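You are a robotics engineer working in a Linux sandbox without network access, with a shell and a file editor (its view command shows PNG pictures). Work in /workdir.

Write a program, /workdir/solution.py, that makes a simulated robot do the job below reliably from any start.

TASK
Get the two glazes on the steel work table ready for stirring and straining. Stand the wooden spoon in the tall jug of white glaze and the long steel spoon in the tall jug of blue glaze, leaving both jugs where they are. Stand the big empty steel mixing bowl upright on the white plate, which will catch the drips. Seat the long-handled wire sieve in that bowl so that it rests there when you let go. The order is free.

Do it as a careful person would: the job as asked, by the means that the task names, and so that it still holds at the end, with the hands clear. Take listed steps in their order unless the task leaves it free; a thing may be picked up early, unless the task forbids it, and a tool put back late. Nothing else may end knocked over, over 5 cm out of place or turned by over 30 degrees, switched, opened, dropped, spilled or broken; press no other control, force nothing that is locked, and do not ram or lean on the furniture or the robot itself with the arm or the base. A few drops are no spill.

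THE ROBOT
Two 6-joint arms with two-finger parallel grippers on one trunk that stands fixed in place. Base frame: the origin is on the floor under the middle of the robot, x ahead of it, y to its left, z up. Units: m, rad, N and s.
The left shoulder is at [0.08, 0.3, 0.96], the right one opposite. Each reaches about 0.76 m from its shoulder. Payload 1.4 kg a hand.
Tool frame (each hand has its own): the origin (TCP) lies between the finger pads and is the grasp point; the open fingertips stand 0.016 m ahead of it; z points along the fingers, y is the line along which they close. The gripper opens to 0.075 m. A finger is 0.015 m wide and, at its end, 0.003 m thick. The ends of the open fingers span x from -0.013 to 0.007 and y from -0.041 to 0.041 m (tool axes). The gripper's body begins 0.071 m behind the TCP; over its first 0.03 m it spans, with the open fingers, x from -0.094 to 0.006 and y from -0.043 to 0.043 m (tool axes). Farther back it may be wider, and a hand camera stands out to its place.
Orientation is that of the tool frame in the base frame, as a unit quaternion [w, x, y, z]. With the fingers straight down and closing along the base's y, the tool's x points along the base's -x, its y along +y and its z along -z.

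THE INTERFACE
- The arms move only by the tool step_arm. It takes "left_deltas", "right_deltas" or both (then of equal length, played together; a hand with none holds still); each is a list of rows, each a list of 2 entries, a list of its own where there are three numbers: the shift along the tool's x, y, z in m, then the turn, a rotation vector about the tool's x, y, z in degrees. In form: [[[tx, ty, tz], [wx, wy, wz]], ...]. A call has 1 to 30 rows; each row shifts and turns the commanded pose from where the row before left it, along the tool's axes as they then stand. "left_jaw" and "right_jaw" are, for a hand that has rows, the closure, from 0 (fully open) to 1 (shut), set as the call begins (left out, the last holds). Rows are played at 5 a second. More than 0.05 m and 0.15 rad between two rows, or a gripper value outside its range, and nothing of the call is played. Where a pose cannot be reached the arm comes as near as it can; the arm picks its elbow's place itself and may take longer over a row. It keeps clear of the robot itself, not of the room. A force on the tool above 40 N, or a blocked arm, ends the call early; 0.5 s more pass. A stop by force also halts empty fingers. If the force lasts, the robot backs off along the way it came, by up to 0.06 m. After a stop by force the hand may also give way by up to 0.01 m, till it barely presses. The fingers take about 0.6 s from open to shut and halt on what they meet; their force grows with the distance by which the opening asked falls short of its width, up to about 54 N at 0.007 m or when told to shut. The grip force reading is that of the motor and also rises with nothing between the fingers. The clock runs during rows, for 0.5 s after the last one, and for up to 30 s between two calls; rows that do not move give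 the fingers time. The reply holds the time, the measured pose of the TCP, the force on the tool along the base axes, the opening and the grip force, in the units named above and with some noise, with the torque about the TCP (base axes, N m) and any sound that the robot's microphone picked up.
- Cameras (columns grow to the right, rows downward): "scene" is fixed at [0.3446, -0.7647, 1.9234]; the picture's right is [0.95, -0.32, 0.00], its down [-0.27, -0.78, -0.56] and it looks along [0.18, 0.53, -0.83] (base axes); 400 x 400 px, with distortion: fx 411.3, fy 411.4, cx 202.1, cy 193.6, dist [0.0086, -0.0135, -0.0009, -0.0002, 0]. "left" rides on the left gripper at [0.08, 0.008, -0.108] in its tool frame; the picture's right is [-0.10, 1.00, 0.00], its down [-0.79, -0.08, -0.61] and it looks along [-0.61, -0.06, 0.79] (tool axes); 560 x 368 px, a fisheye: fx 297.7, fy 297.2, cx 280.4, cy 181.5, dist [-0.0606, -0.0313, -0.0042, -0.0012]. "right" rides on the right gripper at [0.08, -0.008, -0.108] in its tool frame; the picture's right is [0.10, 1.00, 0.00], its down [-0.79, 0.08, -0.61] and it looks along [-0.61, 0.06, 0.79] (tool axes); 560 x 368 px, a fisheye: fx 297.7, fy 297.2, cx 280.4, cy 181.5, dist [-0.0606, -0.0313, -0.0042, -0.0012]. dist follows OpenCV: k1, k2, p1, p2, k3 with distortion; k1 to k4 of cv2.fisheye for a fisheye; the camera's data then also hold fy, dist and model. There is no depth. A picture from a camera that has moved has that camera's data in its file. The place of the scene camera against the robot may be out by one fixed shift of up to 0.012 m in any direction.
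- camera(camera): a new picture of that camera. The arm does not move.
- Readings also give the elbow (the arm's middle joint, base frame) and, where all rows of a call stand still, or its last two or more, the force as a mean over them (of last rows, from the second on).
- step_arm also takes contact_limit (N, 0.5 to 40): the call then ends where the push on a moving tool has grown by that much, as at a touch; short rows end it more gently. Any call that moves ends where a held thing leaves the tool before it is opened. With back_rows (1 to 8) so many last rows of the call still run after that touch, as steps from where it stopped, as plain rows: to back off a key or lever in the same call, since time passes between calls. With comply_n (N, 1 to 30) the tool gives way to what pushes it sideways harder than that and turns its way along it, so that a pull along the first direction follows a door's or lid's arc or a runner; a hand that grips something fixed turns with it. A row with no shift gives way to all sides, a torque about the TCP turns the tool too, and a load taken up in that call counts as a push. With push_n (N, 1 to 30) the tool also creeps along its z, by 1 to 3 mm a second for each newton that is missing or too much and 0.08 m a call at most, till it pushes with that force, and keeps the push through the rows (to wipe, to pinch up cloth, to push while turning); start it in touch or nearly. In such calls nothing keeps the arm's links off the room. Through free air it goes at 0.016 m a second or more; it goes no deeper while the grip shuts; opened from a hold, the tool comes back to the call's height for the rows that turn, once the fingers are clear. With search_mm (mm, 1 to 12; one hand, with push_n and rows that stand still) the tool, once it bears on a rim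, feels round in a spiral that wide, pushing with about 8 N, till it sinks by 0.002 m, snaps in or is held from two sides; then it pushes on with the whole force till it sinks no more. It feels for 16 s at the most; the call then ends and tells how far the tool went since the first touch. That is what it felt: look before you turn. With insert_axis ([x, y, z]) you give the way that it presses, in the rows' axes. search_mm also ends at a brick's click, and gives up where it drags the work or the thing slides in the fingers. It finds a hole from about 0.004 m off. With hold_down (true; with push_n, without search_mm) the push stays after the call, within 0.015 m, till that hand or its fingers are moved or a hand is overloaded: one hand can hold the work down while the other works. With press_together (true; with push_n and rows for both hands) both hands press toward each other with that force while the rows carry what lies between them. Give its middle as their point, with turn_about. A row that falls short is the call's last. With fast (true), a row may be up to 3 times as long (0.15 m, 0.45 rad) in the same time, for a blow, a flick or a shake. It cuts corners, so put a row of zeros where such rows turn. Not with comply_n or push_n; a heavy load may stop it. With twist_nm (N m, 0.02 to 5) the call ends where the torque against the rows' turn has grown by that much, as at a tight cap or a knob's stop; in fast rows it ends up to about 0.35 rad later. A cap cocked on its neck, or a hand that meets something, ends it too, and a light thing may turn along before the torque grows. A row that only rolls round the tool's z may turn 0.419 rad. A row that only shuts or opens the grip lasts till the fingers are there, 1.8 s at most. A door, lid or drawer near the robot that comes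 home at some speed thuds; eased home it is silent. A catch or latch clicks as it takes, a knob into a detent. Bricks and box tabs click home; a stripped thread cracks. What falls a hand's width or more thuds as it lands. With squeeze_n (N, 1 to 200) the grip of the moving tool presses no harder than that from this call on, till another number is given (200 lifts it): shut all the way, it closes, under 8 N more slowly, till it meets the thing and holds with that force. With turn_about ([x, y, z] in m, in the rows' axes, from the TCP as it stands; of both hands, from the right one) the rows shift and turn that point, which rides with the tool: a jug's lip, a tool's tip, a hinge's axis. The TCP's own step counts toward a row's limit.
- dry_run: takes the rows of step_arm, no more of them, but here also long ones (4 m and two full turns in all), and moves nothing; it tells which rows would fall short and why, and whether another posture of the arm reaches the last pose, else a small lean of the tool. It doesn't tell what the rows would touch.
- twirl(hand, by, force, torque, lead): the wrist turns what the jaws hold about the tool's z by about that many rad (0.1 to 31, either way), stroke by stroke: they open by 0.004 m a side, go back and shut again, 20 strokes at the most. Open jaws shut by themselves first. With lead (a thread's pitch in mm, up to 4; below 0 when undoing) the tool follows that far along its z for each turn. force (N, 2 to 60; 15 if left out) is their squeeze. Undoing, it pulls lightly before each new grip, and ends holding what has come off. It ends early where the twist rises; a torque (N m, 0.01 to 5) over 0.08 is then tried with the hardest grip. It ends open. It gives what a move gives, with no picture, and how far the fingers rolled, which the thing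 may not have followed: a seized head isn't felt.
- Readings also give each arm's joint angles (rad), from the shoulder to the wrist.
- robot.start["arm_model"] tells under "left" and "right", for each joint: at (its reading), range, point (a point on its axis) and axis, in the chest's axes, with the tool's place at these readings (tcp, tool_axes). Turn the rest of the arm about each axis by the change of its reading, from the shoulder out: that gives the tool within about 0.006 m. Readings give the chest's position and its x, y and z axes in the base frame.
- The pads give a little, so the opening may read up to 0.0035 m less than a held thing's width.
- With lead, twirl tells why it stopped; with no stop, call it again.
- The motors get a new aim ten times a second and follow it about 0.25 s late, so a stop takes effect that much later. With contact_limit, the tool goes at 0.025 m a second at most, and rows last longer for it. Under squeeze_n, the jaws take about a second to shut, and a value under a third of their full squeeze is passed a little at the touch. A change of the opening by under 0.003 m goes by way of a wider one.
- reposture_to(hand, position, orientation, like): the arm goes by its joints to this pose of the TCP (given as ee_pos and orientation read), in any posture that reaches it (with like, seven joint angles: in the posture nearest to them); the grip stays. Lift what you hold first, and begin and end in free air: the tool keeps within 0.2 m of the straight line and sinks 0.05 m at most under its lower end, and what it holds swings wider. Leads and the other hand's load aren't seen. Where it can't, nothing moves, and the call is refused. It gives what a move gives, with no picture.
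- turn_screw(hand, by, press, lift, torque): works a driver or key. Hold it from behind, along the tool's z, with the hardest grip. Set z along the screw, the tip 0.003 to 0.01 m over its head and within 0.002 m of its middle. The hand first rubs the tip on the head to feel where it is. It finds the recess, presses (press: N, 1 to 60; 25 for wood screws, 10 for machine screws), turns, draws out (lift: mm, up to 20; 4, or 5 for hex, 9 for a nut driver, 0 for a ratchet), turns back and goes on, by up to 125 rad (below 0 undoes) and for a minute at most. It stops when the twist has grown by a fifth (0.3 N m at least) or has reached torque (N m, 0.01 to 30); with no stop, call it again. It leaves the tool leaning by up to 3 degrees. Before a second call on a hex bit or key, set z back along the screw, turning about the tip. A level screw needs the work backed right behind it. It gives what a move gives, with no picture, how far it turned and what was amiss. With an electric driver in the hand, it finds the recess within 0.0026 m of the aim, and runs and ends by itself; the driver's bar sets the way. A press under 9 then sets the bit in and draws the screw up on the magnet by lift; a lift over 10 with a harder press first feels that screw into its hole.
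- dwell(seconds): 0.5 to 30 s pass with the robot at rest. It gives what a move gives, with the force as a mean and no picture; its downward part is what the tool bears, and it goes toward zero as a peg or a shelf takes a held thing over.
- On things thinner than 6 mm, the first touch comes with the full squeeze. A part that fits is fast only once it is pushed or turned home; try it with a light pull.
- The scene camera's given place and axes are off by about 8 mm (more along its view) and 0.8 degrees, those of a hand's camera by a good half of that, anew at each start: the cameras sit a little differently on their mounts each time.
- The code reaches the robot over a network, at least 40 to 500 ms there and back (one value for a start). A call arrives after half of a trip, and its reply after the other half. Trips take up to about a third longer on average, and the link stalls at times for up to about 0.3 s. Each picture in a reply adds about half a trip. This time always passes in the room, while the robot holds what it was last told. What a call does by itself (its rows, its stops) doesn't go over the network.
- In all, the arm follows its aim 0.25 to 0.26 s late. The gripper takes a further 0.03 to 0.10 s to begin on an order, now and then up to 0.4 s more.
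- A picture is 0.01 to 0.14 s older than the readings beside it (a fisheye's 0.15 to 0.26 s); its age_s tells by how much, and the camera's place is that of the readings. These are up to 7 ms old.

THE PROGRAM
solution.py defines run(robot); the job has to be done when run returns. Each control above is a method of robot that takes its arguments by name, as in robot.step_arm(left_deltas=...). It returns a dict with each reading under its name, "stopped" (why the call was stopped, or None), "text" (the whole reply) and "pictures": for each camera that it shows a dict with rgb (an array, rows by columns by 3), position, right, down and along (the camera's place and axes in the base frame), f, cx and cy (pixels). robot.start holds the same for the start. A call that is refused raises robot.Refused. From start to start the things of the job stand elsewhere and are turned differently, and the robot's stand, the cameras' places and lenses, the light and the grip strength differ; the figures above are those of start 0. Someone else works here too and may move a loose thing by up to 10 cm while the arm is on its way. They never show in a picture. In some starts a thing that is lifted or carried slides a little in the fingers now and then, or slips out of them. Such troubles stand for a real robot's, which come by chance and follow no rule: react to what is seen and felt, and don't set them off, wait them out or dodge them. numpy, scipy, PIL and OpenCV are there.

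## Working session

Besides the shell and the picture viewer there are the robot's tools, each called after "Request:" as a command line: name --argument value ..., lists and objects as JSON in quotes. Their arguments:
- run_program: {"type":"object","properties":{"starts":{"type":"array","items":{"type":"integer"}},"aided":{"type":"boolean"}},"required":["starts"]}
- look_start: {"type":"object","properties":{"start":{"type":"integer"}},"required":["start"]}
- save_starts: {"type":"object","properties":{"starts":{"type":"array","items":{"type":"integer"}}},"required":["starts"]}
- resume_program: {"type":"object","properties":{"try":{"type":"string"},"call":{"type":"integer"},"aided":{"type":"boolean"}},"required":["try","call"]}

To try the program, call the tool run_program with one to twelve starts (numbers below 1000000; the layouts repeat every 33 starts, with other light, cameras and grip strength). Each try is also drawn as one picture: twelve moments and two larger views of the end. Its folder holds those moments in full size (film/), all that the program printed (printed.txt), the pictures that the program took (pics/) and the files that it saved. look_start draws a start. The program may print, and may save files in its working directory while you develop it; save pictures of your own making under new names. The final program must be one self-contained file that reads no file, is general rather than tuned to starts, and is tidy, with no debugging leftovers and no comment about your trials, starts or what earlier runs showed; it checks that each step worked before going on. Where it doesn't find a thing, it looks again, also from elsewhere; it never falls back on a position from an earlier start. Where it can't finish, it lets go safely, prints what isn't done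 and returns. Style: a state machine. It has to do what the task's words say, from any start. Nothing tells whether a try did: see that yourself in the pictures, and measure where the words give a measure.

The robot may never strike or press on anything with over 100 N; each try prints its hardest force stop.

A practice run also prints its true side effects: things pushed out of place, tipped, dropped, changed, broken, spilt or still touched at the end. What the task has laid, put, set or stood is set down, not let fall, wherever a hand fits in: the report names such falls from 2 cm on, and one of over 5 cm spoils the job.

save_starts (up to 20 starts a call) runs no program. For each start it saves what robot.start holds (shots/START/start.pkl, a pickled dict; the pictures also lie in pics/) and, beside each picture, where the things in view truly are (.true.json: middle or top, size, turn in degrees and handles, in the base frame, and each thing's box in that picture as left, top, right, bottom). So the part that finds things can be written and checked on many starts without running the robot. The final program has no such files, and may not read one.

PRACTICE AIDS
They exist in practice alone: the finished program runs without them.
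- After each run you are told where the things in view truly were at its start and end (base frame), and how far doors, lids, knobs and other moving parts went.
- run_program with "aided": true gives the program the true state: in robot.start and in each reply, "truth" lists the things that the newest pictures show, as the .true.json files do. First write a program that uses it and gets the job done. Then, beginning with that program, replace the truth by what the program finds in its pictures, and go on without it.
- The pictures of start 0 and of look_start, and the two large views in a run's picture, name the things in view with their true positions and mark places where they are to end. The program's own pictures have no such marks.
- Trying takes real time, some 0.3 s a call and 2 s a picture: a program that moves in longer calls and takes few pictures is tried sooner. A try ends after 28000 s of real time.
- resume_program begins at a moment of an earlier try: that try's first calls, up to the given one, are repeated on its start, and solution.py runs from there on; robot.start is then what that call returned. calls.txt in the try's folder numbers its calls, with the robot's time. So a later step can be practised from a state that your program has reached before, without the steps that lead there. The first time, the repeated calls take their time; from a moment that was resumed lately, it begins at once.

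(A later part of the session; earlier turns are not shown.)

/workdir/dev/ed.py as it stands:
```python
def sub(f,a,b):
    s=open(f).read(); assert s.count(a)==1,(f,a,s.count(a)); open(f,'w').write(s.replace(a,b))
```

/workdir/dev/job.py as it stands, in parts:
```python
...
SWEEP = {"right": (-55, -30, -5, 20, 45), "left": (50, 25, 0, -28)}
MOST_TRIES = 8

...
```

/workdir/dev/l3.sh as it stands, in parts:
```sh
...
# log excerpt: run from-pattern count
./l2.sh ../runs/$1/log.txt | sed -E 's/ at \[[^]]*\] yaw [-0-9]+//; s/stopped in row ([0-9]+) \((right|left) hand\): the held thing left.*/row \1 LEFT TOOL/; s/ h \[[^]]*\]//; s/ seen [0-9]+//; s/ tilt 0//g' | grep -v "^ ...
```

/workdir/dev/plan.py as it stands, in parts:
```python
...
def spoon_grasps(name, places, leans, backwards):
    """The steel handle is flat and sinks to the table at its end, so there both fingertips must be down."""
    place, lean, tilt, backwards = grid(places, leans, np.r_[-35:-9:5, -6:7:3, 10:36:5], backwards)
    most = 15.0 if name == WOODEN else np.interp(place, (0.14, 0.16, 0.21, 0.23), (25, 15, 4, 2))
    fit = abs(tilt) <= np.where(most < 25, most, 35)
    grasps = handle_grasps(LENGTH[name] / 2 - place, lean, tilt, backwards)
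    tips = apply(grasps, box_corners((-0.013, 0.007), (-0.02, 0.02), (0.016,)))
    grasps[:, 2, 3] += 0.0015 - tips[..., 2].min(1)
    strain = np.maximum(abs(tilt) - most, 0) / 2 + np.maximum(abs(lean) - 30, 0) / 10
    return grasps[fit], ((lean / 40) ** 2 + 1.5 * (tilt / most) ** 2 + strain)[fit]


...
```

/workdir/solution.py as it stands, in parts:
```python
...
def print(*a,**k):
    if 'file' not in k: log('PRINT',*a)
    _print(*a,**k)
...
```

```bash
cd /workdir/dev; for s in 5 34 47; do echo == $s; grep -E "plan|MOVED|grip 0.0 |PRINT|STOP|held|recheck steel|search steel" ../runs/045_start$s/log.txt | sed -E 's/ at \[[^]]*\] yaw [-0-9]+//; s/ +/ /g' | cut -c1-190 | grep -v "^ search.*call"; done
```

```text
== 5
 search steel spoon True 0.88 tilt 0 ERR [-5. 1. -1.] h [-6. 1. 0.] true yaw 90 tilt 0 age 0 5.3s
 plan right direct [-0.103 0.06 0.1 ] [ 0.53 0.76 -0.37] [-24. 41. 50. 59. 67. -68.] 0.2s
 grip 0.0 -> 0.009 call 63
 held mixing bowl 0.61 shift [ 8. 8. -4.] turn [ 0. 2. 10.] open 0.0086 tilt 5 ERR [-6. -7. 4.] true yaw 120 tilt 5 age 0 0.3s
 held mixing bowl 0.63 shift [ 0. 2. -1.] turn [-1. 1. 0.] open 0.0086 tilt 5 ERR [-8. -9. 3.] true yaw 123 tilt 5 age 0 0.3s
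 plan right direct [-0.101 0. 0.021] [-0.26 -0.1 -0.96] [-29. 47. 38. 82. -8. 64.] 0.6s
 grip 0.0 -> 0.0112 call 107
 held wooden spoon 0.40 shift [-7. -1. 1.] turn [-1. -2. -0.] open 0.0112 tilt 135 ERR [3. 2. 1.] h [5. 1. 2.] true yaw 8 tilt 136 age 0 0.4s
 plan right TURN [0.024 0. 0.025] [ 0. -0.5 -0.87] [-11. 29. 74. 46. 7. -95.] 1.2s
 recheck steel spoon 1.01 seen 108 tilt 0 ERR [-4. 3. -1.] h [-5. 3. 0.] true yaw 90 tilt 0 age 0
 recheck steel spoon 1.04 seen 80 tilt 0 ERR [-1. 7. -1.] h [-3. 7. 0.] true yaw 90 tilt 0 age 0
 grip 0.0 -> 0.0022 call 148
 search steel spoon True 0.82 tilt 0 ERR [-5. 1. -1.] h [-7. 2. -1.] true yaw 85 tilt 17 age 0 2.6s
 plan right TURN [-0.001 0. 0.026] [ 0.17 -0.49 -0.85] [-15. 57. 24. 68. 15. -91.] 1.2s
 recheck steel spoon 1.20 seen 92 tilt 0 ERR [-2. 4. -1.] h [-4. 4. -1.] true yaw 85 tilt 17 age 0
 recheck steel spoon 1.06 seen 64 tilt 0 ERR [-1. 3. -1.] h [-2. 3. -1.] true yaw 85 tilt 17 age 0
 grip 0.0 -> 0.0018 call 178
 search steel spoon True 0.92 tilt 0 ERR [-4. 2. -1.] h [-5. 3. -1.] true yaw 68 tilt 17 age 0 2.9s
 plan right TURN [-0.001 0. 0.023] [ 0.34 -0.1 -0.93] [-25. 54. 32. 87. 23. 93.] 1.7s
 recheck steel spoon 1.13 seen 80 tilt 0 ERR [-6. -6. -1.] h [-7. -5. -1.] true yaw 68 tilt 17 age 0
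 recheck steel spoon 0.91 seen 75 tilt 0 ERR [ 0. -7. -1.] h [-2. -5. -1.] true yaw 68 tilt 17 age 0
 grip 0.0 -> 0.0102 call 208
 search steel spoon True 0.88 tilt 0 ERR [-5. -0. -1.] h [-6. 0. 0.] true yaw 66 tilt 3 age 0 2.6s
 plan right direct [-0.086 0. 0.02 ] [ 0.26 -0. -0.97] [-29. 54. 30. 96. 18. 90.] 0.1s
 recheck steel spoon 1.03 seen 65 tilt 0 ERR [-4. 1. -1.] h [-4. 1. 0.] true yaw 66 tilt 3 age 0
 recheck steel spoon 1.32 seen 41 tilt 0 ERR [-4. -3. -1.] h [-4. -3. 0.] true yaw 66 tilt 3 age 0
 grip 0.0 -> 0.016 call 241
 held steel spoon 0.36 shift [ 3. -3. -2.] turn [-1. 0. 0.] open 0.016 tilt 123 ERR [-1. -2. -4.] h [ 2. -2. -2.] true yaw 24 tilt 126 age 0 0.4s
PRINT Not done: the sieve is not seen in the mixing bowl.
== 34
 search steel spoon True 0.89 tilt 0 ERR [ 3. 5. -1.] h [2. 5. 0.] true yaw 90 tilt 0 age 0 5.1s
 plan right direct [-0.077 0.091 0.1 ] [ 0.76 0.53 -0.37] [ -9. 27. 77. 15. 39. -34.] 0.3s
 grip 0.0 -> 0.0086 call 65
 held mixing bowl 0.53 shift [11. 7. -6.] turn [-2. 1. 11.] open 0.0083 tilt 7 ERR [-5. -3. 6.] true yaw 141 tilt 6 age 0 0.3s
 held mixing bowl 0.50 shift [-1. 4. -1.] turn [-0. 1. 1.] open 0.0083 tilt 4 ERR [-8. -7. 6.] true yaw 145 tilt 5 age 0 0.3s
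 plan right direct [-0.101 0. 0.02 ] [-0.26 -0.05 -0.96] [-21. 47. 37. 87. -14. 67.] 0.7s
 grip 0.0 -> 0.0112 call 110
 held wooden spoon 0.45 shift [-2. 1. 3.] turn [ 0. -1. 0.] open 0.0112 tilt 135 ERR [4. 1. 4.] h [5. 0. 4.] true yaw 16 tilt 135 age 0 0.4s
 plan right TURN [0.024 0. 0.025] [ 0. -0.5 -0.87] [ -3. 29. 75. 46. 0. -93.] 1.2s
 recheck steel spoon 0.58 seen 135 tilt 0 ERR [ 2. 2. -1.] h [2. 2. 0.] true yaw 90 tilt 0 age 0
 recheck steel spoon 0.52 seen 103 tilt 0 ERR [ 2. 8. -1.] h [2. 8. 0.] true yaw 90 tilt 0 age 0
 grip 0.0 -> 0.0025 call 151
 search steel spoon True 0.83 tilt 0 ERR [ 6. 7. -1.] h [ 4. 7. -1.] true yaw 87 tilt 17 age 0 2.8s
 plan right TURN [-0.001 0. 0.026] [ 0.17 -0.49 -0.85] [ -8. 57. 25. 68. 10. -93.] 1.2s
 recheck steel spoon 1.19 seen 119 tilt 0 ERR [ 4. 5. -1.] h [ 3. 5. -1.] true yaw 87 tilt 17 age 0
 recheck steel spoon 1.23 seen 82 tilt 0 ERR [ 3. 4. -1.] h [ 2. 4. -1.] true yaw 87 tilt 17 age 0
 !!MOVED steel spoon [0.665, -0.403, 0.911] 87.0 17 -> [0.665, -0.404, 0.918] 98.0 60 calls 181 182
 grip 0.0 -> 0.0022 call 182
 search steel spoon True 0.94 tilt 0 ERR [ 3. 4. -1.] h [ 2. 5. -1.] true yaw 71 tilt 17 age 0 2.6s
 plan right TURN [-0.001 0. 0.024] [ 0.34 -0.24 -0.91] [ -6. 45. 43. 72. 15. -77.] 1.3s
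 recheck steel spoon 1.09 seen 136 tilt 0 ERR [ 4. 5. -1.] h [ 3. 6. -1.] true yaw 71 tilt 17 age 0
 recheck steel spoon 1.06 seen 108 tilt 0 ERR [ 4. 7. -1.] h [ 3. 7. -1.] true yaw 71 tilt 17 age 0
 !!MOVED steel spoon [0.586, -0.362, 0.911] 71.0 17 -> [0.588, -0.362, 0.92] 80.0 75 calls 212 213
 grip 0.0 -> 0.0018 call 213
 search steel spoon True 0.93 tilt 0 ERR [ 4. 5. -1.] h [ 2. 5. -1.] true yaw 70 tilt 17 age 0 3.0s
 plan right direct [-0.076 0. 0.021] [ 0.26 -0.05 -0.96] [-24. 59. 19. 99. 14. 87.] 1.5s
 recheck steel spoon 0.67 seen 89 tilt 0 ERR [ 6. 6. -1.] h [ 5. 7. -1.] true yaw 70 tilt 17 age 0
 recheck steel spoon 0.42 seen 67 None
PRINT AIM: the steel spoon is not where it was
 search steel spoon True 0.94 tilt 0 ERR [ 4. 6. -1.] h [ 3. 6. -1.] true yaw 70 tilt 17 age 0 2.8s
 plan right TURN [-0.001 0. 0.022] [ 0.34 -0.16 -0.93] [ -7. 50. 33. 82. 16. -76.] 1.4s
 recheck steel spoon 1.09 seen 133 tilt 0 ERR [ 4. 6. -1.] h [ 3. 6. -1.] true yaw 70 tilt 17 age 0
 recheck steel spoon 0.95 seen 97 tilt 0 ERR [ 4. 8. -1.] h [ 4. 8. -1.] true yaw 70 tilt 17 age 0
 grip 0.0 -> 0.0086 call 272
 search steel spoon True 0.87 tilt 0 ERR [ 7. 9. -1.] h [ 7. 10. 0.] true yaw 54 tilt 0 age 0 2.8s
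 plan right direct [-0.086 0. 0.02 ] [ 0.26 -0. -0.97] [-25. 44. 48. 85. 14. 103.] 0.2s
 recheck steel spoon 0.98 seen 125 tilt 0 ERR [ 5. 11. -1.] h [ 5. 11. 0.] true yaw 54 tilt 0 age 0
 recheck steel spoon 0.83 seen 92 tilt 0 ERR [ 5. 11. -1.] h [ 5. 10. 0.] true yaw 54 tilt 0 age 0
 grip 0.0 -> 0.0158 call 305
 held steel spoon 0.45 shift [ 4. 0. -6.] turn [-0. 7. 3.] open 0.0158 tilt 115 ERR [ 2. 5. -9.] h [ 3. 3. -9.] true yaw 25 tilt 114 age 0 0.3s
PRINT Not done: the sieve is not seen in the mixing bowl.
== 47
 search steel spoon True 0.87 tilt 0 ERR [ 1. 4. -1.] h [-1. 4. 0.] true yaw 90 tilt 0 age 0 5.2s
 plan right direct [-0.103 0.06 0.1 ] [ 0.53 0.76 -0.37] [-18. 34. 61. 45. 63. -65.] 0.2s
 grip 0.0 -> 0.0087 call 61
 held mixing bowl 0.57 shift [11. 9. -3.] turn [-2. 3. 10.] open 0.0087 tilt 6 ERR [-4. 3. 3.] true yaw 119 tilt 6 age 0 0.3s
 held mixing bowl 0.57 shift [-1. 3. -0.] turn [0. 1. 1.] open 0.0087 tilt 5 ERR [-6. 0. 3.] true yaw 121 tilt 7 age 0 0.3s
 plan right direct [-0.101 0. 0.019] [-0.17 -0.05 -0.98] [-24. 48. 36. 88. -7. 64.] 0.7s
 grip 0.0 -> 0.0112 call 107
 held wooden spoon 0.34 shift [-0. 3. 5.] turn [ 0. -3. 0.] open 0.0112 tilt 132 ERR [5. 3. 6.] h [6. 2. 6.] true yaw 18 tilt 133 age 0 0.4s
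 held wooden spoon 0.37 shift [-0. 0. 3.] turn [-0. 1. 0.] open 0.0112 tilt 129 ERR [6. 3. 7.] h [8. 2. 7.] true yaw 18 tilt 131 age 0 0.4s
 plan right TURN [0.024 0. 0.025] [ 0. -0.5 -0.87] [ -3. 28. 77. 44. 1. -93.] 1.2s
 recheck steel spoon 0.90 seen 135 tilt 0 ERR [ 1. -1. -1.] h [-1. -1. 0.] true yaw 90 tilt 0 age 0
 recheck steel spoon 1.03 seen 89 tilt 0 ERR [ 1. 3. -1.] h [-0. 3. 0.] true yaw 90 tilt 0 age 0
 grip 0.0 -> 0.0025 call 155
 search steel spoon True 0.91 tilt 0 ERR [ 0. 3. -1.] h [-2. 4. 0.] true yaw 89 tilt 0 age 0 2.9s
 plan right TURN [-0.001 0. 0.027] [ 0.34 -0.47 -0.81] [-12. 56. 27. 67. 24. -99.] 1.3s
 recheck steel spoon 1.08 seen 122 tilt 0 ERR [ 0. 4. -1.] h [-1. 5. 0.] true yaw 89 tilt 0 age 0
 recheck steel spoon 1.13 seen 85 tilt 0 ERR [ 1. 6. -1.] h [-0. 7. 0.] true yaw 89 tilt 0 age 0
 grip 0.0 -> 0.0017 call 189
 search steel spoon True 0.88 tilt 0 ERR [ 0. 0. -1.] h [-1. 1. -1.] true yaw 73 tilt 17 age 0 2.7s
 plan right TURN [-0.001 0. 0.022] [ 0.34 -0.16 -0.93] [ -8. 49. 35. 80. 19. -80.] 1.3s
 recheck steel spoon 1.01 seen 130 tilt 0 ERR [-1. -1. -1.] h [-1. 0. -1.] true yaw 73 tilt 17 age 0
 recheck steel spoon 1.07 seen 110 tilt 0 ERR [-2. -2. -1.] h [-2. -1. -1.] true yaw 73 tilt 17 age 0
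 grip 0.0 -> 0.0097 call 222
 search steel spoon True 0.92 tilt 0 ERR [ 3. 4. -1.] h [3. 5. 0.] true yaw 55 tilt 3 age 0 2.8s
 plan right direct [-0.086 0. 0.02 ] [ 0.26 -0. -0.97] [-26. 45. 45. 84. 16. 100.] 0.2s
 recheck steel spoon 1.17 seen 54 tilt 0 ERR [-1. 5. -1.] h [-0. 6. 0.] true yaw 55 tilt 3 age 0
 !!MOVED steel spoon [0.584, -0.365, 0.911] 55.0 3 -> [0.662, -0.327, 0.911] 50.0 7 calls 245 246
 recheck steel spoon 1.17 seen 151 None
PRINT AIM: the steel spoon is not where it was
 search steel spoon True 0.95 tilt 0 ERR [ 1. 2. -1.] h [1. 3. 0.] true yaw 50 tilt 0 age 0 2.8s
 plan right direct [-0.096 0. 0.02 ] [ 0.26 -0. -0.97] [-19. 59. 20. 93. 15. 112.] 0.0s
 recheck steel spoon 1.18 seen 58 tilt 0 ERR [-4. -1. -1.] h [-4. -0. 0.] true yaw 50 tilt 0 age 0
 recheck steel spoon 1.00 seen 64 tilt 0 ERR [-1. 1. -1.] h [-0. 1. 0.] true yaw 50 tilt 0 age 0
 grip 0.0 -> 0.0 call 281
PRINT GRASP: the fingers have not shut on the steel spoon
 !!MOVED steel spoon [0.67, -0.33, 0.911] 53.0 3 -> [0.665, -0.324, 0.911] 49.0 2 calls 281 282
 search steel spoon True 0.94 tilt 0 ERR [ 1. 2. -1.] h [1. 3. 0.] true yaw 49 tilt 0 age 0 2.9s
 plan right direct [-0.096 0. 0.02 ] [ 0.26 -0. -0.97] [-18. 57. 24. 90. 15. 114.] 0.0s
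 recheck steel spoon 1.17 seen 56 tilt 0 ERR [ 0. 0. -1.] h [0. 1. 0.] true yaw 49 tilt 0 age 0
 recheck steel spoon 0.94 seen 61 tilt 0 ERR [-2. -0. -1.] h [-1. -0. 0.] true yaw 49 tilt 0 age 0
 grip 0.0 -> 0.0163 call 311
 held steel spoon 0.35 shift [-0. 2. -1.] turn [-0. -0. -0.] open 0.0163 tilt 128 ERR [-4. 0. 5.] h [-2. -0. 7.] true yaw 28 tilt 131 age 0 0.4s
PRINT Not done: the sieve is not seen in the mixing bowl.
```

```bash
cd /workdir/dev; export OMP_NUM_THREADS=1; cat > e6.py <<'EOF'
from ed import sub
sub('job.py','MOST_TRIES = 8','MOST_TRIES = 10')
sub('plan.py','''    """The steel handle is flat and sinks to the table at its end, so there both fingertips must be down."""
''','''    """The steel handle is flat and sinks to the table at its end, so there both fingertips must be down.

    Steep leans, and steep tilts where the handle is highest, are kept for a spoon that lies far out.
    """
''')
EOF
python3 e6.py; ./mkd.sh; python3 lint.py; mkdir -p bak25; cp core.py shapes.py vis.py outl.py eyes.py arm.py plan.py job.py ../solution.py bak25/; diff bak24/solution.py ../solution.py
```

```text
1065c1065
<     grasps, _, slant = rim_grasps(moved(0, 0, 0.125), 0.1245, 0.026, np.arange(0, 360, 10.0), np.arange(-15, 61, 7.5))
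---
>     grasps, _, slant = rim_grasps(moved(0, 0, 0.125), 0.1245, 0.026, np.arange(0, 360, 10.0), np.arange(-15, 68, 7.5))
1075,1077c1075,1079
<     """The steel handle is flat and sinks to the table at its end, so there both fingertips must be down."""
<     tilts = (-25, -20, -15, -10, -6, -3, 0, 3, 6, 10, 15, 20, 25.0)
<     place, lean, tilt, backwards = grid(places, leans, tilts, backwards)
---
>     """The steel handle is flat and sinks to the table at its end, so there both fingertips must be down.
> 
>     Steep leans, and steep tilts where the handle is highest, are kept for a spoon that lies far out.
>     """
>     place, lean, tilt, backwards = grid(places, leans, np.r_[-35:-9:5, -6:7:3, 10:36:5], backwards)
1078a1081
>     fit = abs(tilt) <= np.where(most < 25, most, 35)
1082c1085,1086
<     return grasps[abs(tilt) <= most], ((lean / 40) ** 2 + 1.5 * (tilt / most) ** 2)[abs(tilt) <= most]
---
>     strain = np.maximum(abs(tilt) - most, 0) / 2 + np.maximum(abs(lean) - 30, 0) / 10
>     return grasps[fit], ((lean / 40) ** 2 + 1.5 * (tilt / most) ** 2 + strain)[fit]
1131c1135
<     """Ways to lay a spoon or the sieve afresh on the table, so that the arm can take it up as way needs."""
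---
>     """Ways to lay a spoon or the sieve afresh so that the arm can take it up as way needs, or else just nearer."""
1146c1150
<         grasps, costs = spoon_grasps(name, np.arange(0.11, 0.22, 0.025), np.arange(-30, 31, 10.0), (0, 1))
---
>         grasps, costs = spoon_grasps(name, np.arange(0.11, 0.24, 0.025), np.arange(-50, 51, 10.0), (0, 1))
1152,1153c1156,1160
<     return Handling(grasps, costs, goals[best], effort[best] + again.min(1), way.opening, way.opening, 0.06,
<                     retreat=0.6 * now[:3, 2] if overhangs(name, now) else None)
---
>     gain = np.linalg.norm(now[:3, 3] - arm.base) - np.linalg.norm(goals[:, :3, 3] - arm.base, axis=1)
>     halfway = effort + np.where(gain > 0.03, 45 - 50 * gain, np.inf)
>     nearer = np.argsort(halfway)[:20]
>     return Handling(grasps, costs, goals[np.r_[best, nearer]], np.r_[effort[best] + again.min(1), halfway[nearer]],
>                     way.opening, way.opening, 0.06, retreat=0.6 * now[:3, 2] if overhangs(name, now) else None)
1316c1323
< MOST_TRIES = 8
---
> MOST_TRIES = 10
```

Request:
run_program --starts '[1017,1024,1025,1026,1027,1028,1029,1030,1031,1032,1033,1034]'

```text
start 1017: the program ran to its end; ended at 594 s after 284 calls; force stops 0; side effects: none; picture: runs/046_start1017/film.png
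truly, at the start (base frame, m): wooden spoon middle [0.41, -0.48, 0.908], turned 90.0 degrees; white glaze jug middle [0.432, -0.251, 1.002], turned -75.0 degrees; griddle stand middle [-1.115, -0.322, 0.325], turned 90.0 degrees; serving spoon middle [0.667, -0.401, 0.911], turned -3.0 degrees; blue glaze jug middle [0.442, -0.118, 1.0], turned 16.0 degrees; steel mixing bowl middle [0.66, -0.531, 0.962], turned -3.0 degrees; plate top [0.465, 0.11, 0.905], turned 90.0 degrees; sieve middle [0.48, 0.44, 0.946], turned -180.0 degrees; teal gel colour middle [0.428, -0.697, 0.956], turned 85.0 degrees; white plate middle [0.465, 0.11, 0.913], turned 90.0 degrees; lid middle [0.428, -0.697, 1.008], turned 85.0 degrees; egg yellow gel colour middle [0.44, -0.749, 0.956], turned 100.0 degrees; white gel colour middle [0.428, -0.801, 0.956], turned 115.0 degrees; lid middle [0.44, -0.749, 1.008], turned 100.0 degrees; lid middle [0.428, -0.801, 1.008], turned 115.0 degrees; red rubber spatula middle [0.484, -0.917, 1.02], turned 101.0 degrees
truly, at the end (base frame, m): wooden spoon middle [0.4, -0.286, 1.047], turned 19.0 degrees; white glaze jug middle [0.432, -0.251, 1.002], turned -75.0 degrees; griddle stand middle [-1.115, -0.322, 0.325], turned 90.0 degrees; serving spoon middle [0.424, -0.129, 1.034], turned 14.0 degrees; blue glaze jug middle [0.442, -0.118, 1.0], turned 16.0 degrees; steel mixing bowl middle [0.469, 0.11, 0.967], turned 37.0 degrees; plate top [0.465, 0.11, 0.905], turned 90.0 degrees; sieve middle [0.464, 0.189, 0.99], turned 90.0 degrees; lid middle [0.428, -0.697, 1.008], turned 85.0 degrees; lid middle [0.44, -0.749, 1.008], turned 100.0 degrees; teal gel colour middle [0.428, -0.697, 0.956], turned 85.0 degrees
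truly, parts that move: glucose pump slides from 0 (shut) to 22 (open) mm: -0 at the start, -0 to -0 on the way, -0 at the end

start 1024: the program ran to its end; ended at 565 s after 289 calls; force stops 0; side effects: none; picture: runs/046_start1024/film.png
truly, at the start (base frame, m): wooden spoon middle [0.51, -0.38, 0.908], turned 90.0 degrees; white glaze jug middle [0.532, -0.151, 1.002], turned -75.0 degrees; serving spoon middle [0.57, -0.4, 0.911], turned 90.0 degrees; blue glaze jug middle [0.542, -0.018, 1.0], turned 16.0 degrees; steel mixing bowl middle [0.7, -0.4, 0.962], turned 90.0 degrees; plate top [0.565, 0.21, 0.905], turned 90.0 degrees; sieve middle [0.484, 0.547, 0.946], turned 147.0 degrees; teal gel colour middle [0.528, -0.597, 0.956], turned 85.0 degrees; white plate middle [0.565, 0.21, 0.913], turned 90.0 degrees; egg yellow gel colour middle [0.54, -0.649, 0.956], turned 100.0 degrees; lid middle [0.528, -0.597, 1.008], turned 85.0 degrees; white gel colour middle [0.528, -0.701, 0.956], turned 115.0 degrees; lid middle [0.54, -0.649, 1.008], turned 100.0 degrees; lid middle [0.528, -0.701, 1.008], turned 115.0 degrees; large sponge crumb middle [0.542, 0.062, 0.904], turned 110.0 degrees; red rubber spatula middle [0.584, -0.817, 1.02], turned 101.0 degrees
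truly, at the end (base frame, m): wooden spoon middle [0.495, -0.165, 1.048], turned 4.0 degrees; white glaze jug middle [0.532, -0.151, 1.002], turned -75.0 degrees; serving spoon middle [0.59, 0.009, 1.034], turned -145.0 degrees; blue glaze jug middle [0.542, -0.018, 1.0], turned 16.0 degrees; steel mixing bowl middle [0.566, 0.219, 0.967], turned 123.0 degrees; sieve middle [0.563, 0.299, 0.991], turned 93.0 degrees; lid middle [0.528, -0.597, 1.008], turned 85.0 degrees; lid middle [0.54, -0.649, 1.008], turned 100.0 degrees; lid middle [0.528, -0.701, 1.008], turned 115.0 degrees; teal gel colour middle [0.528, -0.597, 0.956], turned 85.0 degrees

start 1025: the program ran to its end; ended at 636 s after 363 calls; force stops 0; side effects: none; picture: runs/046_start1025/film.png
truly, at the start (base frame, m): wooden spoon middle [0.46, -0.38, 0.908], turned 90.0 degrees; white glaze jug middle [0.482, -0.151, 1.002], turned -75.0 degrees; griddle stand middle [-1.065, -0.222, 0.325], turned 90.0 degrees; serving spoon middle [0.52, -0.4, 0.911], turned 90.0 degrees; blue glaze jug middle [0.492, -0.018, 1.0], turned 16.0 degrees; steel mixing bowl middle [0.65, -0.4, 0.962], turned 90.0 degrees; plate top [0.515, 0.21, 0.905], turned 90.0 degrees; sieve middle [0.419, 0.556, 0.946], turned -172.0 degrees; teal gel colour middle [0.478, -0.597, 0.956], turned 85.0 degrees; white plate middle [0.515, 0.21, 0.913], turned 90.0 degrees; egg yellow gel colour middle [0.49, -0.649, 0.956], turned 100.0 degrees; lid middle [0.478, -0.597, 1.008], turned 85.0 degrees; white gel colour middle [0.478, -0.701, 0.956], turned 115.0 degrees; lid middle [0.49, -0.649, 1.008], turned 100.0 degrees; lid middle [0.478, -0.701, 1.008], turned 115.0 degrees; large sponge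 crumb middle [0.492, 0.062, 0.904], turned 110.0 degrees
truly, at the end (base frame, m): wooden spoon middle [0.441, -0.168, 1.05], turned 2.0 degrees; white glaze jug middle [0.482, -0.151, 1.002], turned -75.0 degrees; griddle stand middle [-1.065, -0.222, 0.325], turned 90.0 degrees; serving spoon middle [0.543, -0.005, 1.032], turned -160.0 degrees; blue glaze jug middle [0.492, -0.018, 1.0], turned 16.0 degrees; steel mixing bowl middle [0.519, 0.212, 0.967], turned 124.0 degrees; plate top [0.515, 0.21, 0.905], turned 90.0 degrees; sieve middle [0.529, 0.289, 0.99], turned 91.0 degrees; lid middle [0.478, -0.597, 1.008], turned 85.0 degrees; lid middle [0.49, -0.649, 1.008], turned 100.0 degrees; lid middle [0.478, -0.701, 1.008], turned 115.0 degrees; teal gel colour middle [0.478, -0.597, 0.956], turned 85.0 degrees; egg yellow gel colour middle [0.49, -0.649, 0.956], turned 100.0 degrees
CARRY: stopped in row 12 (right hand): the held thing left the tool; the commanded pose is now the measured one
CARRY: stopped in row 13 (right hand): the held thing left the tool; the commanded pose is now the measured one

start 1026: the program ran to its end; ended at 646 s after 279 calls; force stops 0; side effects: none; picture: runs/046_start1026/film.png
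truly, at the start (base frame, m): wooden spoon middle [0.46, -0.43, 0.908], turned 90.0 degrees; white glaze jug middle [0.482, -0.201, 1.002], turned -75.0 degrees; serving spoon middle [0.52, -0.45, 0.911], turned 90.0 degrees; blue glaze jug middle [0.492, -0.068, 1.0], turned 16.0 degrees; steel mixing bowl middle [0.65, -0.45, 0.962], turned 90.0 degrees; plate top [0.515, 0.16, 0.905], turned 90.0 degrees; sieve middle [0.424, 0.494, 0.946], turned 160.0 degrees; white plate middle [0.515, 0.16, 0.913], turned 90.0 degrees; teal gel colour middle [0.478, -0.647, 0.956], turned 85.0 degrees; large sponge crumb middle [0.492, 0.012, 0.904], turned 110.0 degrees; lid middle [0.478, -0.647, 1.008], turned 85.0 degrees; egg yellow gel colour middle [0.49, -0.699, 0.956], turned 100.0 degrees; lid middle [0.49, -0.699, 1.008], turned 100.0 degrees; white gel colour middle [0.478, -0.751, 0.956], turned 115.0 degrees
truly, at the end (base frame, m): wooden spoon middle [0.445, -0.22, 1.048], turned -5.0 degrees; white glaze jug middle [0.482, -0.201, 1.002], turned -75.0 degrees; serving spoon middle [0.474, -0.082, 1.034], turned 26.0 degrees; blue glaze jug middle [0.492, -0.068, 1.0], turned 16.0 degrees; steel mixing bowl middle [0.522, 0.159, 0.967], turned 130.0 degrees; plate top [0.515, 0.16, 0.905], turned 90.0 degrees; sieve middle [0.526, 0.239, 0.991], turned 97.0 degrees; lid middle [0.478, -0.647, 1.008], turned 85.0 degrees; lid middle [0.49, -0.699, 1.008], turned 100.0 degrees; teal gel colour middle [0.478, -0.647, 0.956], turned 85.0 degrees; lid middle [0.478, -0.751, 1.008], turned 115.0 degrees

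start 1027: the program ran to its end; ended at 544 s after 304 calls; force stops 0; side effects: none; picture: runs/046_start1027/film.png
truly, at the start (base frame, m): wooden spoon middle [0.46, -0.43, 0.908], turned 90.0 degrees; white glaze jug middle [0.482, -0.201, 1.002], turned -75.0 degrees; griddle stand middle [-1.065, -0.272, 0.325], turned 90.0 degrees; serving spoon middle [0.52, -0.45, 0.911], turned 90.0 degrees; blue glaze jug middle [0.492, -0.068, 1.0], turned 16.0 degrees; steel mixing bowl middle [0.65, -0.45, 0.962], turned 90.0 degrees; plate top [0.515, 0.16, 0.905], turned 90.0 degrees; sieve middle [0.514, 0.494, 0.946], turned 85.0 degrees; white plate middle [0.515, 0.16, 0.913], turned 90.0 degrees; teal gel colour middle [0.478, -0.647, 0.956], turned 85.0 degrees; large sponge crumb middle [0.492, 0.012, 0.904], turned 110.0 degrees; lid middle [0.478, -0.647, 1.008], turned 85.0 degrees; egg yellow gel colour middle [0.49, -0.699, 0.956], turned 100.0 degrees; lid middle [0.49, -0.699, 1.008], turned 100.0 degrees; white gel colour middle [0.478, -0.751, 0.956], turned 115.0 degrees; lid middle [0.478, -0.751, 1.008], turned 115.0 degrees
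truly, at the end (base frame, m): wooden spoon middle [0.447, -0.209, 1.047], turned 9.0 degrees; white glaze jug middle [0.482, -0.201, 1.002], turned -75.0 degrees; griddle stand middle [-1.065, -0.272, 0.325], turned 90.0 degrees; serving spoon middle [0.54, -0.066, 1.031], turned 166.0 degrees; blue glaze jug middle [0.492, -0.068, 1.0], turned 16.0 degrees; steel mixing bowl middle [0.512, 0.172, 0.967], turned 121.0 degrees; sieve middle [0.523, 0.253, 0.991], turned 82.0 degrees; lid middle [0.478, -0.647, 1.008], turned 85.0 degrees; lid middle [0.49, -0.699, 1.008], turned 100.0 degrees; teal gel colour middle [0.478, -0.647, 0.956], turned 85.0 degrees; lid middle [0.478, -0.751, 1.008], turned 115.0 degrees
AIM: the steel spoon is not where it was
GRASP: the fingers have not shut on the steel spoon

start 1028: the program ran to its end; ended at 685 s after 344 calls; force stops 0; side effects: none; picture: runs/046_start1028/film.png
truly, at the start (base frame, m): wooden spoon middle [0.51, -0.43, 0.908], turned 90.0 degrees; white glaze jug middle [0.532, -0.201, 1.002], turned -75.0 degrees; serving spoon middle [0.57, -0.45, 0.911], turned 90.0 degrees; blue glaze jug middle [0.542, -0.068, 1.0], turned 16.0 degrees; steel mixing bowl middle [0.7, -0.45, 0.962], turned 90.0 degrees; plate top [0.565, 0.16, 0.905], turned 90.0 degrees; sieve middle [0.572, 0.506, 0.946], turned 178.0 degrees; white plate middle [0.565, 0.16, 0.913], turned 90.0 degrees; teal gel colour middle [0.528, -0.647, 0.956], turned 85.0 degrees; lid middle [0.528, -0.647, 1.008], turned 85.0 degrees; egg yellow gel colour middle [0.54, -0.699, 0.956], turned 100.0 degrees; white gel colour middle [0.528, -0.751, 0.956], turned 115.0 degrees; lid middle [0.54, -0.699, 1.008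], turned 100.0 degrees; lid middle [0.528, -0.751, 1.008], turned 115.0 degrees; red rubber spatula middle [0.584, -0.867, 1.02], turned 101.0 degrees
truly, at the end (base frame, m): wooden spoon middle [0.576, -0.211, 1.047], turned -155.0 degrees; white glaze jug middle [0.532, -0.201, 1.002], turned -75.0 degrees; serving spoon middle [0.525, -0.083, 1.034], turned 22.0 degrees; blue glaze jug middle [0.542, -0.068, 1.0], turned 16.0 degrees; steel mixing bowl middle [0.565, 0.17, 0.967], turned 138.0 degrees; sieve middle [0.57, 0.25, 0.991], turned 94.0 degrees; lid middle [0.528, -0.647, 1.008], turned 85.0 degrees; lid middle [0.54, -0.699, 1.008], turned 100.0 degrees
CARRY: the wooden spoon has slipped out
AIM: the wooden spoon is not where it was

start 1029: the program ran to its end; ended at 517 s after 280 calls; force stops 0; side effects: none; picture: runs/046_start1029/film.png
truly, at the start (base frame, m): wooden spoon middle [0.46, -0.43, 0.908], turned 90.0 degrees; white glaze jug middle [0.482, -0.201, 1.002], turned -75.0 degrees; griddle stand middle [-1.065, -0.272, 0.325], turned 90.0 degrees; serving spoon middle [0.52, -0.45, 0.911], turned 90.0 degrees; blue glaze jug middle [0.492, -0.068, 1.0], turned 16.0 degrees; steel mixing bowl middle [0.65, -0.45, 0.962], turned 90.0 degrees; plate top [0.515, 0.16, 0.905], turned 90.0 degrees; sieve middle [0.528, 0.463, 0.946], turned 178.0 degrees; white plate middle [0.515, 0.16, 0.913], turned 90.0 degrees; teal gel colour middle [0.478, -0.647, 0.956], turned 85.0 degrees; large sponge crumb middle [0.492, 0.012, 0.904], turned 110.0 degrees; lid middle [0.478, -0.647, 1.008], turned 85.0 degrees; egg yellow gel colour middle [0.49, -0.699, 0.956], turned 100.0 degrees; lid middle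 [0.49, -0.699, 1.008], turned 100.0 degrees; white gel colour middle [0.478, -0.751, 0.956], turned 115.0 degrees; lid middle [0.478, -0.751, 1.008], turned 115.0 degrees
truly, at the end (base frame, m): wooden spoon middle [0.447, -0.211, 1.047], turned 1.0 degrees; white glaze jug middle [0.482, -0.201, 1.002], turned -75.0 degrees; griddle stand middle [-1.065, -0.272, 0.325], turned 90.0 degrees; serving spoon middle [0.535, -0.035, 1.034], turned -145.0 degrees; blue glaze jug middle [0.492, -0.068, 1.0], turned 16.0 degrees; steel mixing bowl middle [0.519, 0.165, 0.967], turned 128.0 degrees; plate top [0.515, 0.16, 0.905], turned 90.0 degrees; sieve middle [0.499, 0.239, 0.99], turned 102.0 degrees; lid middle [0.478, -0.647, 1.008], turned 85.0 degrees; lid middle [0.49, -0.699, 1.008], turned 100.0 degrees; teal gel colour middle [0.478, -0.647, 0.956], turned 85.0 degrees; lid middle [0.478, -0.751, 1.008], turned 115.0 degrees

start 1030: the program ran to its end; ended at 584 s after 287 calls; force stops 0; side effects: none; picture: runs/046_start1030/film.png
truly, at the start (base frame, m): wooden spoon middle [0.46, -0.43, 0.908], turned 90.0 degrees; white glaze jug middle [0.482, -0.201, 1.002], turned -75.0 degrees; griddle stand middle [-1.065, -0.272, 0.325], turned 90.0 degrees; serving spoon middle [0.52, -0.45, 0.911], turned 90.0 degrees; blue glaze jug middle [0.492, -0.068, 1.0], turned 16.0 degrees; steel mixing bowl middle [0.65, -0.45, 0.962], turned 90.0 degrees; plate top [0.515, 0.16, 0.905], turned 90.0 degrees; sieve middle [0.411, 0.509, 0.946], turned 175.0 degrees; white plate middle [0.515, 0.16, 0.913], turned 90.0 degrees; teal gel colour middle [0.478, -0.647, 0.956], turned 85.0 degrees; large sponge crumb middle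 [0.492, 0.012, 0.904], turned 110.0 degrees; lid middle [0.478, -0.647, 1.008], turned 85.0 degrees; egg yellow gel colour middle [0.49, -0.699, 0.956], turned 100.0 degrees; lid middle [0.49, -0.699, 1.008], turned 100.0 degrees; white gel colour middle [0.478, -0.751, 0.956], turned 115.0 degrees; lid middle [0.478, -0.751, 1.008], turned 115.0 degrees
truly, at the end (base frame, m): wooden spoon middle [0.447, -0.21, 1.047], turned 3.0 degrees; white glaze jug middle [0.482, -0.201, 1.002], turned -75.0 degrees; griddle stand middle [-1.065, -0.272, 0.325], turned 90.0 degrees; serving spoon middle [0.48, -0.077, 1.03], turned 36.0 degrees; blue glaze jug middle [0.492, -0.068, 1.0], turned 16.0 degrees; steel mixing bowl middle [0.509, 0.168, 0.967], turned 145.0 degrees; sieve middle [0.51, 0.253, 0.992], turned 91.0 degrees; lid middle [0.478, -0.647, 1.008], turned 85.0 degrees; lid middle [0.49, -0.699, 1.008], turned 100.0 degrees; teal gel colour middle [0.478, -0.647, 0.956], turned 85.0 degrees; lid middle [0.478, -0.751, 1.008], turned 115.0 degrees

start 1031: the program ran to its end; ended at 518 s after 285 calls; force stops 0; side effects: none; picture: runs/046_start1031/film.png
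truly, at the start (base frame, m): wooden spoon middle [0.46, -0.43, 0.908], turned 90.0 degrees; white glaze jug middle [0.482, -0.201, 1.002], turned -75.0 degrees; serving spoon middle [0.52, -0.45, 0.911], turned 90.0 degrees; blue glaze jug middle [0.492, -0.068, 1.0], turned 16.0 degrees; steel mixing bowl middle [0.65, -0.45, 0.962], turned 90.0 degrees; plate top [0.515, 0.16, 0.905], turned 90.0 degrees; sieve middle [0.519, 0.483, 0.946], turned 89.0 degrees; white plate middle [0.515, 0.16, 0.913], turned 90.0 degrees; teal gel colour middle [0.478, -0.647, 0.956], turned 85.0 degrees; large sponge crumb middle [0.492, 0.012, 0.904], turned 110.0 degrees; lid middle [0.478, -0.647, 1.008], turned 85.0 degrees; egg yellow gel colour middle [0.49, -0.699, 0.956], turned 100.0 degrees; lid middle [0.49, -0.699, 1.008], turned 100.0 degrees; white gel colour middle [0.478, -0.751, 0.956], turned 115.0 degrees
truly, at the end (base frame, m): wooden spoon middle [0.444, -0.218, 1.048], turned -2.0 degrees; white glaze jug middle [0.482, -0.201, 1.002], turned -75.0 degrees; serving spoon middle [0.478, -0.09, 1.034], turned 42.0 degrees; blue glaze jug middle [0.492, -0.068, 1.0], turned 16.0 degrees; steel mixing bowl middle [0.516, 0.155, 0.967], turned 121.0 degrees; plate top [0.515, 0.16, 0.905], turned 90.0 degrees; sieve middle [0.529, 0.238, 0.992], turned 86.0 degrees; lid middle [0.478, -0.647, 1.008], turned 85.0 degrees; lid middle [0.49, -0.699, 1.008], turned 100.0 degrees; teal gel colour middle [0.478, -0.647, 0.956], turned 85.0 degrees; lid middle [0.478, -0.751, 1.008], turned 115.0 degrees

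start 1032: the program ran to its end; ended at 528 s after 286 calls; force stops 0; side effects: none; picture: runs/046_start1032/film.png
truly, at the start (base frame, m): wooden spoon middle [0.46, -0.43, 0.908], turned 90.0 degrees; white glaze jug middle [0.482, -0.201, 1.002], turned -75.0 degrees; serving spoon middle [0.52, -0.45, 0.911], turned 90.0 degrees; blue glaze jug middle [0.492, -0.068, 1.0], turned 16.0 degrees; steel mixing bowl middle [0.65, -0.45, 0.962], turned 90.0 degrees; plate top [0.515, 0.16, 0.905], turned 90.0 degrees; sieve middle [0.423, 0.466, 0.946], turned -167.0 degrees; white plate middle [0.515, 0.16, 0.913], turned 90.0 degrees; teal gel colour middle [0.478, -0.647, 0.956], turned 85.0 degrees; large sponge crumb middle [0.492, 0.012, 0.904], turned 110.0 degrees; lid middle [0.478, -0.647, 1.008], turned 85.0 degrees; egg yellow gel colour middle [0.49, -0.699, 0.956], turned 100.0 degrees; lid middle [0.49, -0.699, 1.008], turned 100.0 degrees; white gel colour middle [0.478, -0.751, 0.956], turned 115.0 degrees; lid middle [0.478, -0.751, 1.008], turned 115.0 degrees
truly, at the end (base frame, m): wooden spoon middle [0.444, -0.211, 1.049], turned 10.0 degrees; white glaze jug middle [0.482, -0.201, 1.002], turned -75.0 degrees; serving spoon middle [0.481, -0.074, 1.029], turned 16.0 degrees; blue glaze jug middle [0.492, -0.068, 1.0], turned 16.0 degrees; steel mixing bowl middle [0.517, 0.166, 0.967], turned 135.0 degrees; plate top [0.515, 0.16, 0.905], turned 90.0 degrees; sieve middle [0.484, 0.236, 0.99], turned 113.0 degrees; lid middle [0.478, -0.647, 1.008], turned 85.0 degrees; lid middle [0.49, -0.699, 1.008], turned 100.0 degrees; teal gel colour middle [0.478, -0.647, 0.956], turned 85.0 degrees; lid middle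 [0.478, -0.751, 1.008], turned 115.0 degrees

start 1033: the program ran to its end; ended at 672 s after 350 calls; force stops 0; side effects: none; picture: runs/046_start1033/film.png
truly, at the start (base frame, m): wooden spoon middle [0.46, -0.43, 0.908], turned 90.0 degrees; white glaze jug middle [0.482, -0.201, 1.002], turned -75.0 degrees; serving spoon middle [0.52, -0.45, 0.911], turned 90.0 degrees; blue glaze jug middle [0.492, -0.068, 1.0], turned 16.0 degrees; steel mixing bowl middle [0.65, -0.45, 0.962], turned 90.0 degrees; plate top [0.515, 0.16, 0.905], turned 90.0 degrees; sieve middle [0.522, 0.411, 0.946], turned -177.0 degrees; white plate middle [0.515, 0.16, 0.913], turned 90.0 degrees; teal gel colour middle [0.478, -0.647, 0.956], turned 85.0 degrees; large sponge crumb middle [0.492, 0.012, 0.904], turned 110.0 degrees; lid middle [0.478, -0.647, 1.008], turned 85.0 degrees; egg yellow gel colour middle [0.49, -0.699, 0.956], turned 100.0 degrees; lid middle [0.49, -0.699, 1.008], turned 100.0 degrees; white gel colour middle [0.478, -0.751, 0.956], turned 115.0 degrees; lid middle [0.478, -0.751, 1.008], turned 115.0 degrees
truly, at the end (base frame, m): wooden spoon middle [0.44, -0.216, 1.05], turned -1.0 degrees; white glaze jug middle [0.482, -0.201, 1.002], turned -75.0 degrees; serving spoon middle [0.541, -0.065, 1.031], turned -166.0 degrees; blue glaze jug middle [0.492, -0.068, 1.0], turned 16.0 degrees; steel mixing bowl middle [0.511, 0.175, 0.967], turned 141.0 degrees; sieve middle [0.504, 0.253, 0.99], turned 96.0 degrees; lid middle [0.478, -0.647, 1.008], turned 85.0 degrees; lid middle [0.49, -0.699, 1.008], turned 100.0 degrees; teal gel colour middle [0.478, -0.647, 0.956], turned 85.0 degrees; lid middle [0.478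, -0.751, 1.008], turned 115.0 degrees
ALIGN: no way to set the wooden spoon down as it is held
AIM: the sieve is not where it was

start 1034: the program ran to its end; ended at 511 s after 282 calls; force stops 0; side effects: none; picture: runs/046_start1034/film.png
truly, at the start (base frame, m): wooden spoon middle [0.46, -0.43, 0.908], turned 90.0 degrees; white glaze jug middle [0.482, -0.201, 1.002], turned -75.0 degrees; serving spoon middle [0.52, -0.45, 0.911], turned 90.0 degrees; blue glaze jug middle [0.492, -0.068, 1.0], turned 16.0 degrees; steel mixing bowl middle [0.65, -0.45, 0.962], turned 90.0 degrees; plate top [0.515, 0.16, 0.905], turned 90.0 degrees; sieve middle [0.521, 0.489, 0.946], turned -93.0 degrees; white plate middle [0.515, 0.16, 0.913], turned 90.0 degrees; teal gel colour middle [0.478, -0.647, 0.956], turned 85.0 degrees; large sponge crumb middle [0.492, 0.012, 0.904], turned 110.0 degrees; lid middle [0.478, -0.647, 1.008], turned 85.0 degrees; egg yellow gel colour middle [0.49, -0.699, 0.956], turned 100.0 degrees; lid middle [0.49, -0.699, 1.008], turned 100.0 degrees; white gel colour middle [0.478, -0.751, 0.956], turned 115.0 degrees; lid middle [0.478, -0.751, 1.008], turned 115.0 degrees
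truly, at the end (base frame, m): wooden spoon middle [0.444, -0.217, 1.049], turned -2.0 degrees; white glaze jug middle [0.482, -0.201, 1.002], turned -75.0 degrees; serving spoon middle [0.543, -0.061, 1.032], turned -156.0 degrees; blue glaze jug middle [0.492, -0.068, 1.0], turned 16.0 degrees; steel mixing bowl middle [0.516, 0.171, 0.967], turned 126.0 degrees; sieve middle [0.558, 0.098, 0.992], turned -64.0 degrees; lid middle [0.478, -0.647, 1.008], turned 85.0 degrees; lid middle [0.49, -0.699, 1.008], turned 100.0 degrees; teal gel colour middle [0.478, -0.647, 0.956], turned 85.0 degrees; lid middle [0.478, -0.751, 1.008], turned 115.0 degrees
```

```bash
cd /workdir/dev; cmp ../solution.py bak25/solution.py && cmp ../solution.py ../runs/046_start1034/solution.py && echo "same build"; python3 - <<'EOF'
import cv2,glob,numpy as np
im=cv2.imread('/workdir/runs/046_start1017/film.png'); print(im.shape)
T=[]
for d in sorted(glob.glob('/workdir/runs/046_start*')):
    f=sorted(glob.glob(d+'/film/*.png'))[-1]; a=cv2.imread(f)[70:330,170:470]
    a=cv2.resize(a,None,fx=1.4,fy=1.4,interpolation=cv2.INTER_CUBIC); cv2.putText(a,d[-4:],(5,22),0,0.8,(0,255,255),2); T.append(a)
cv2.imwrite('/tmp/end046.png',np.vstack([np.hstack(T[i:i+4]) for i in (0,4,8)]))
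EOF
```

```text
same build
(1000, 1280, 3)
```

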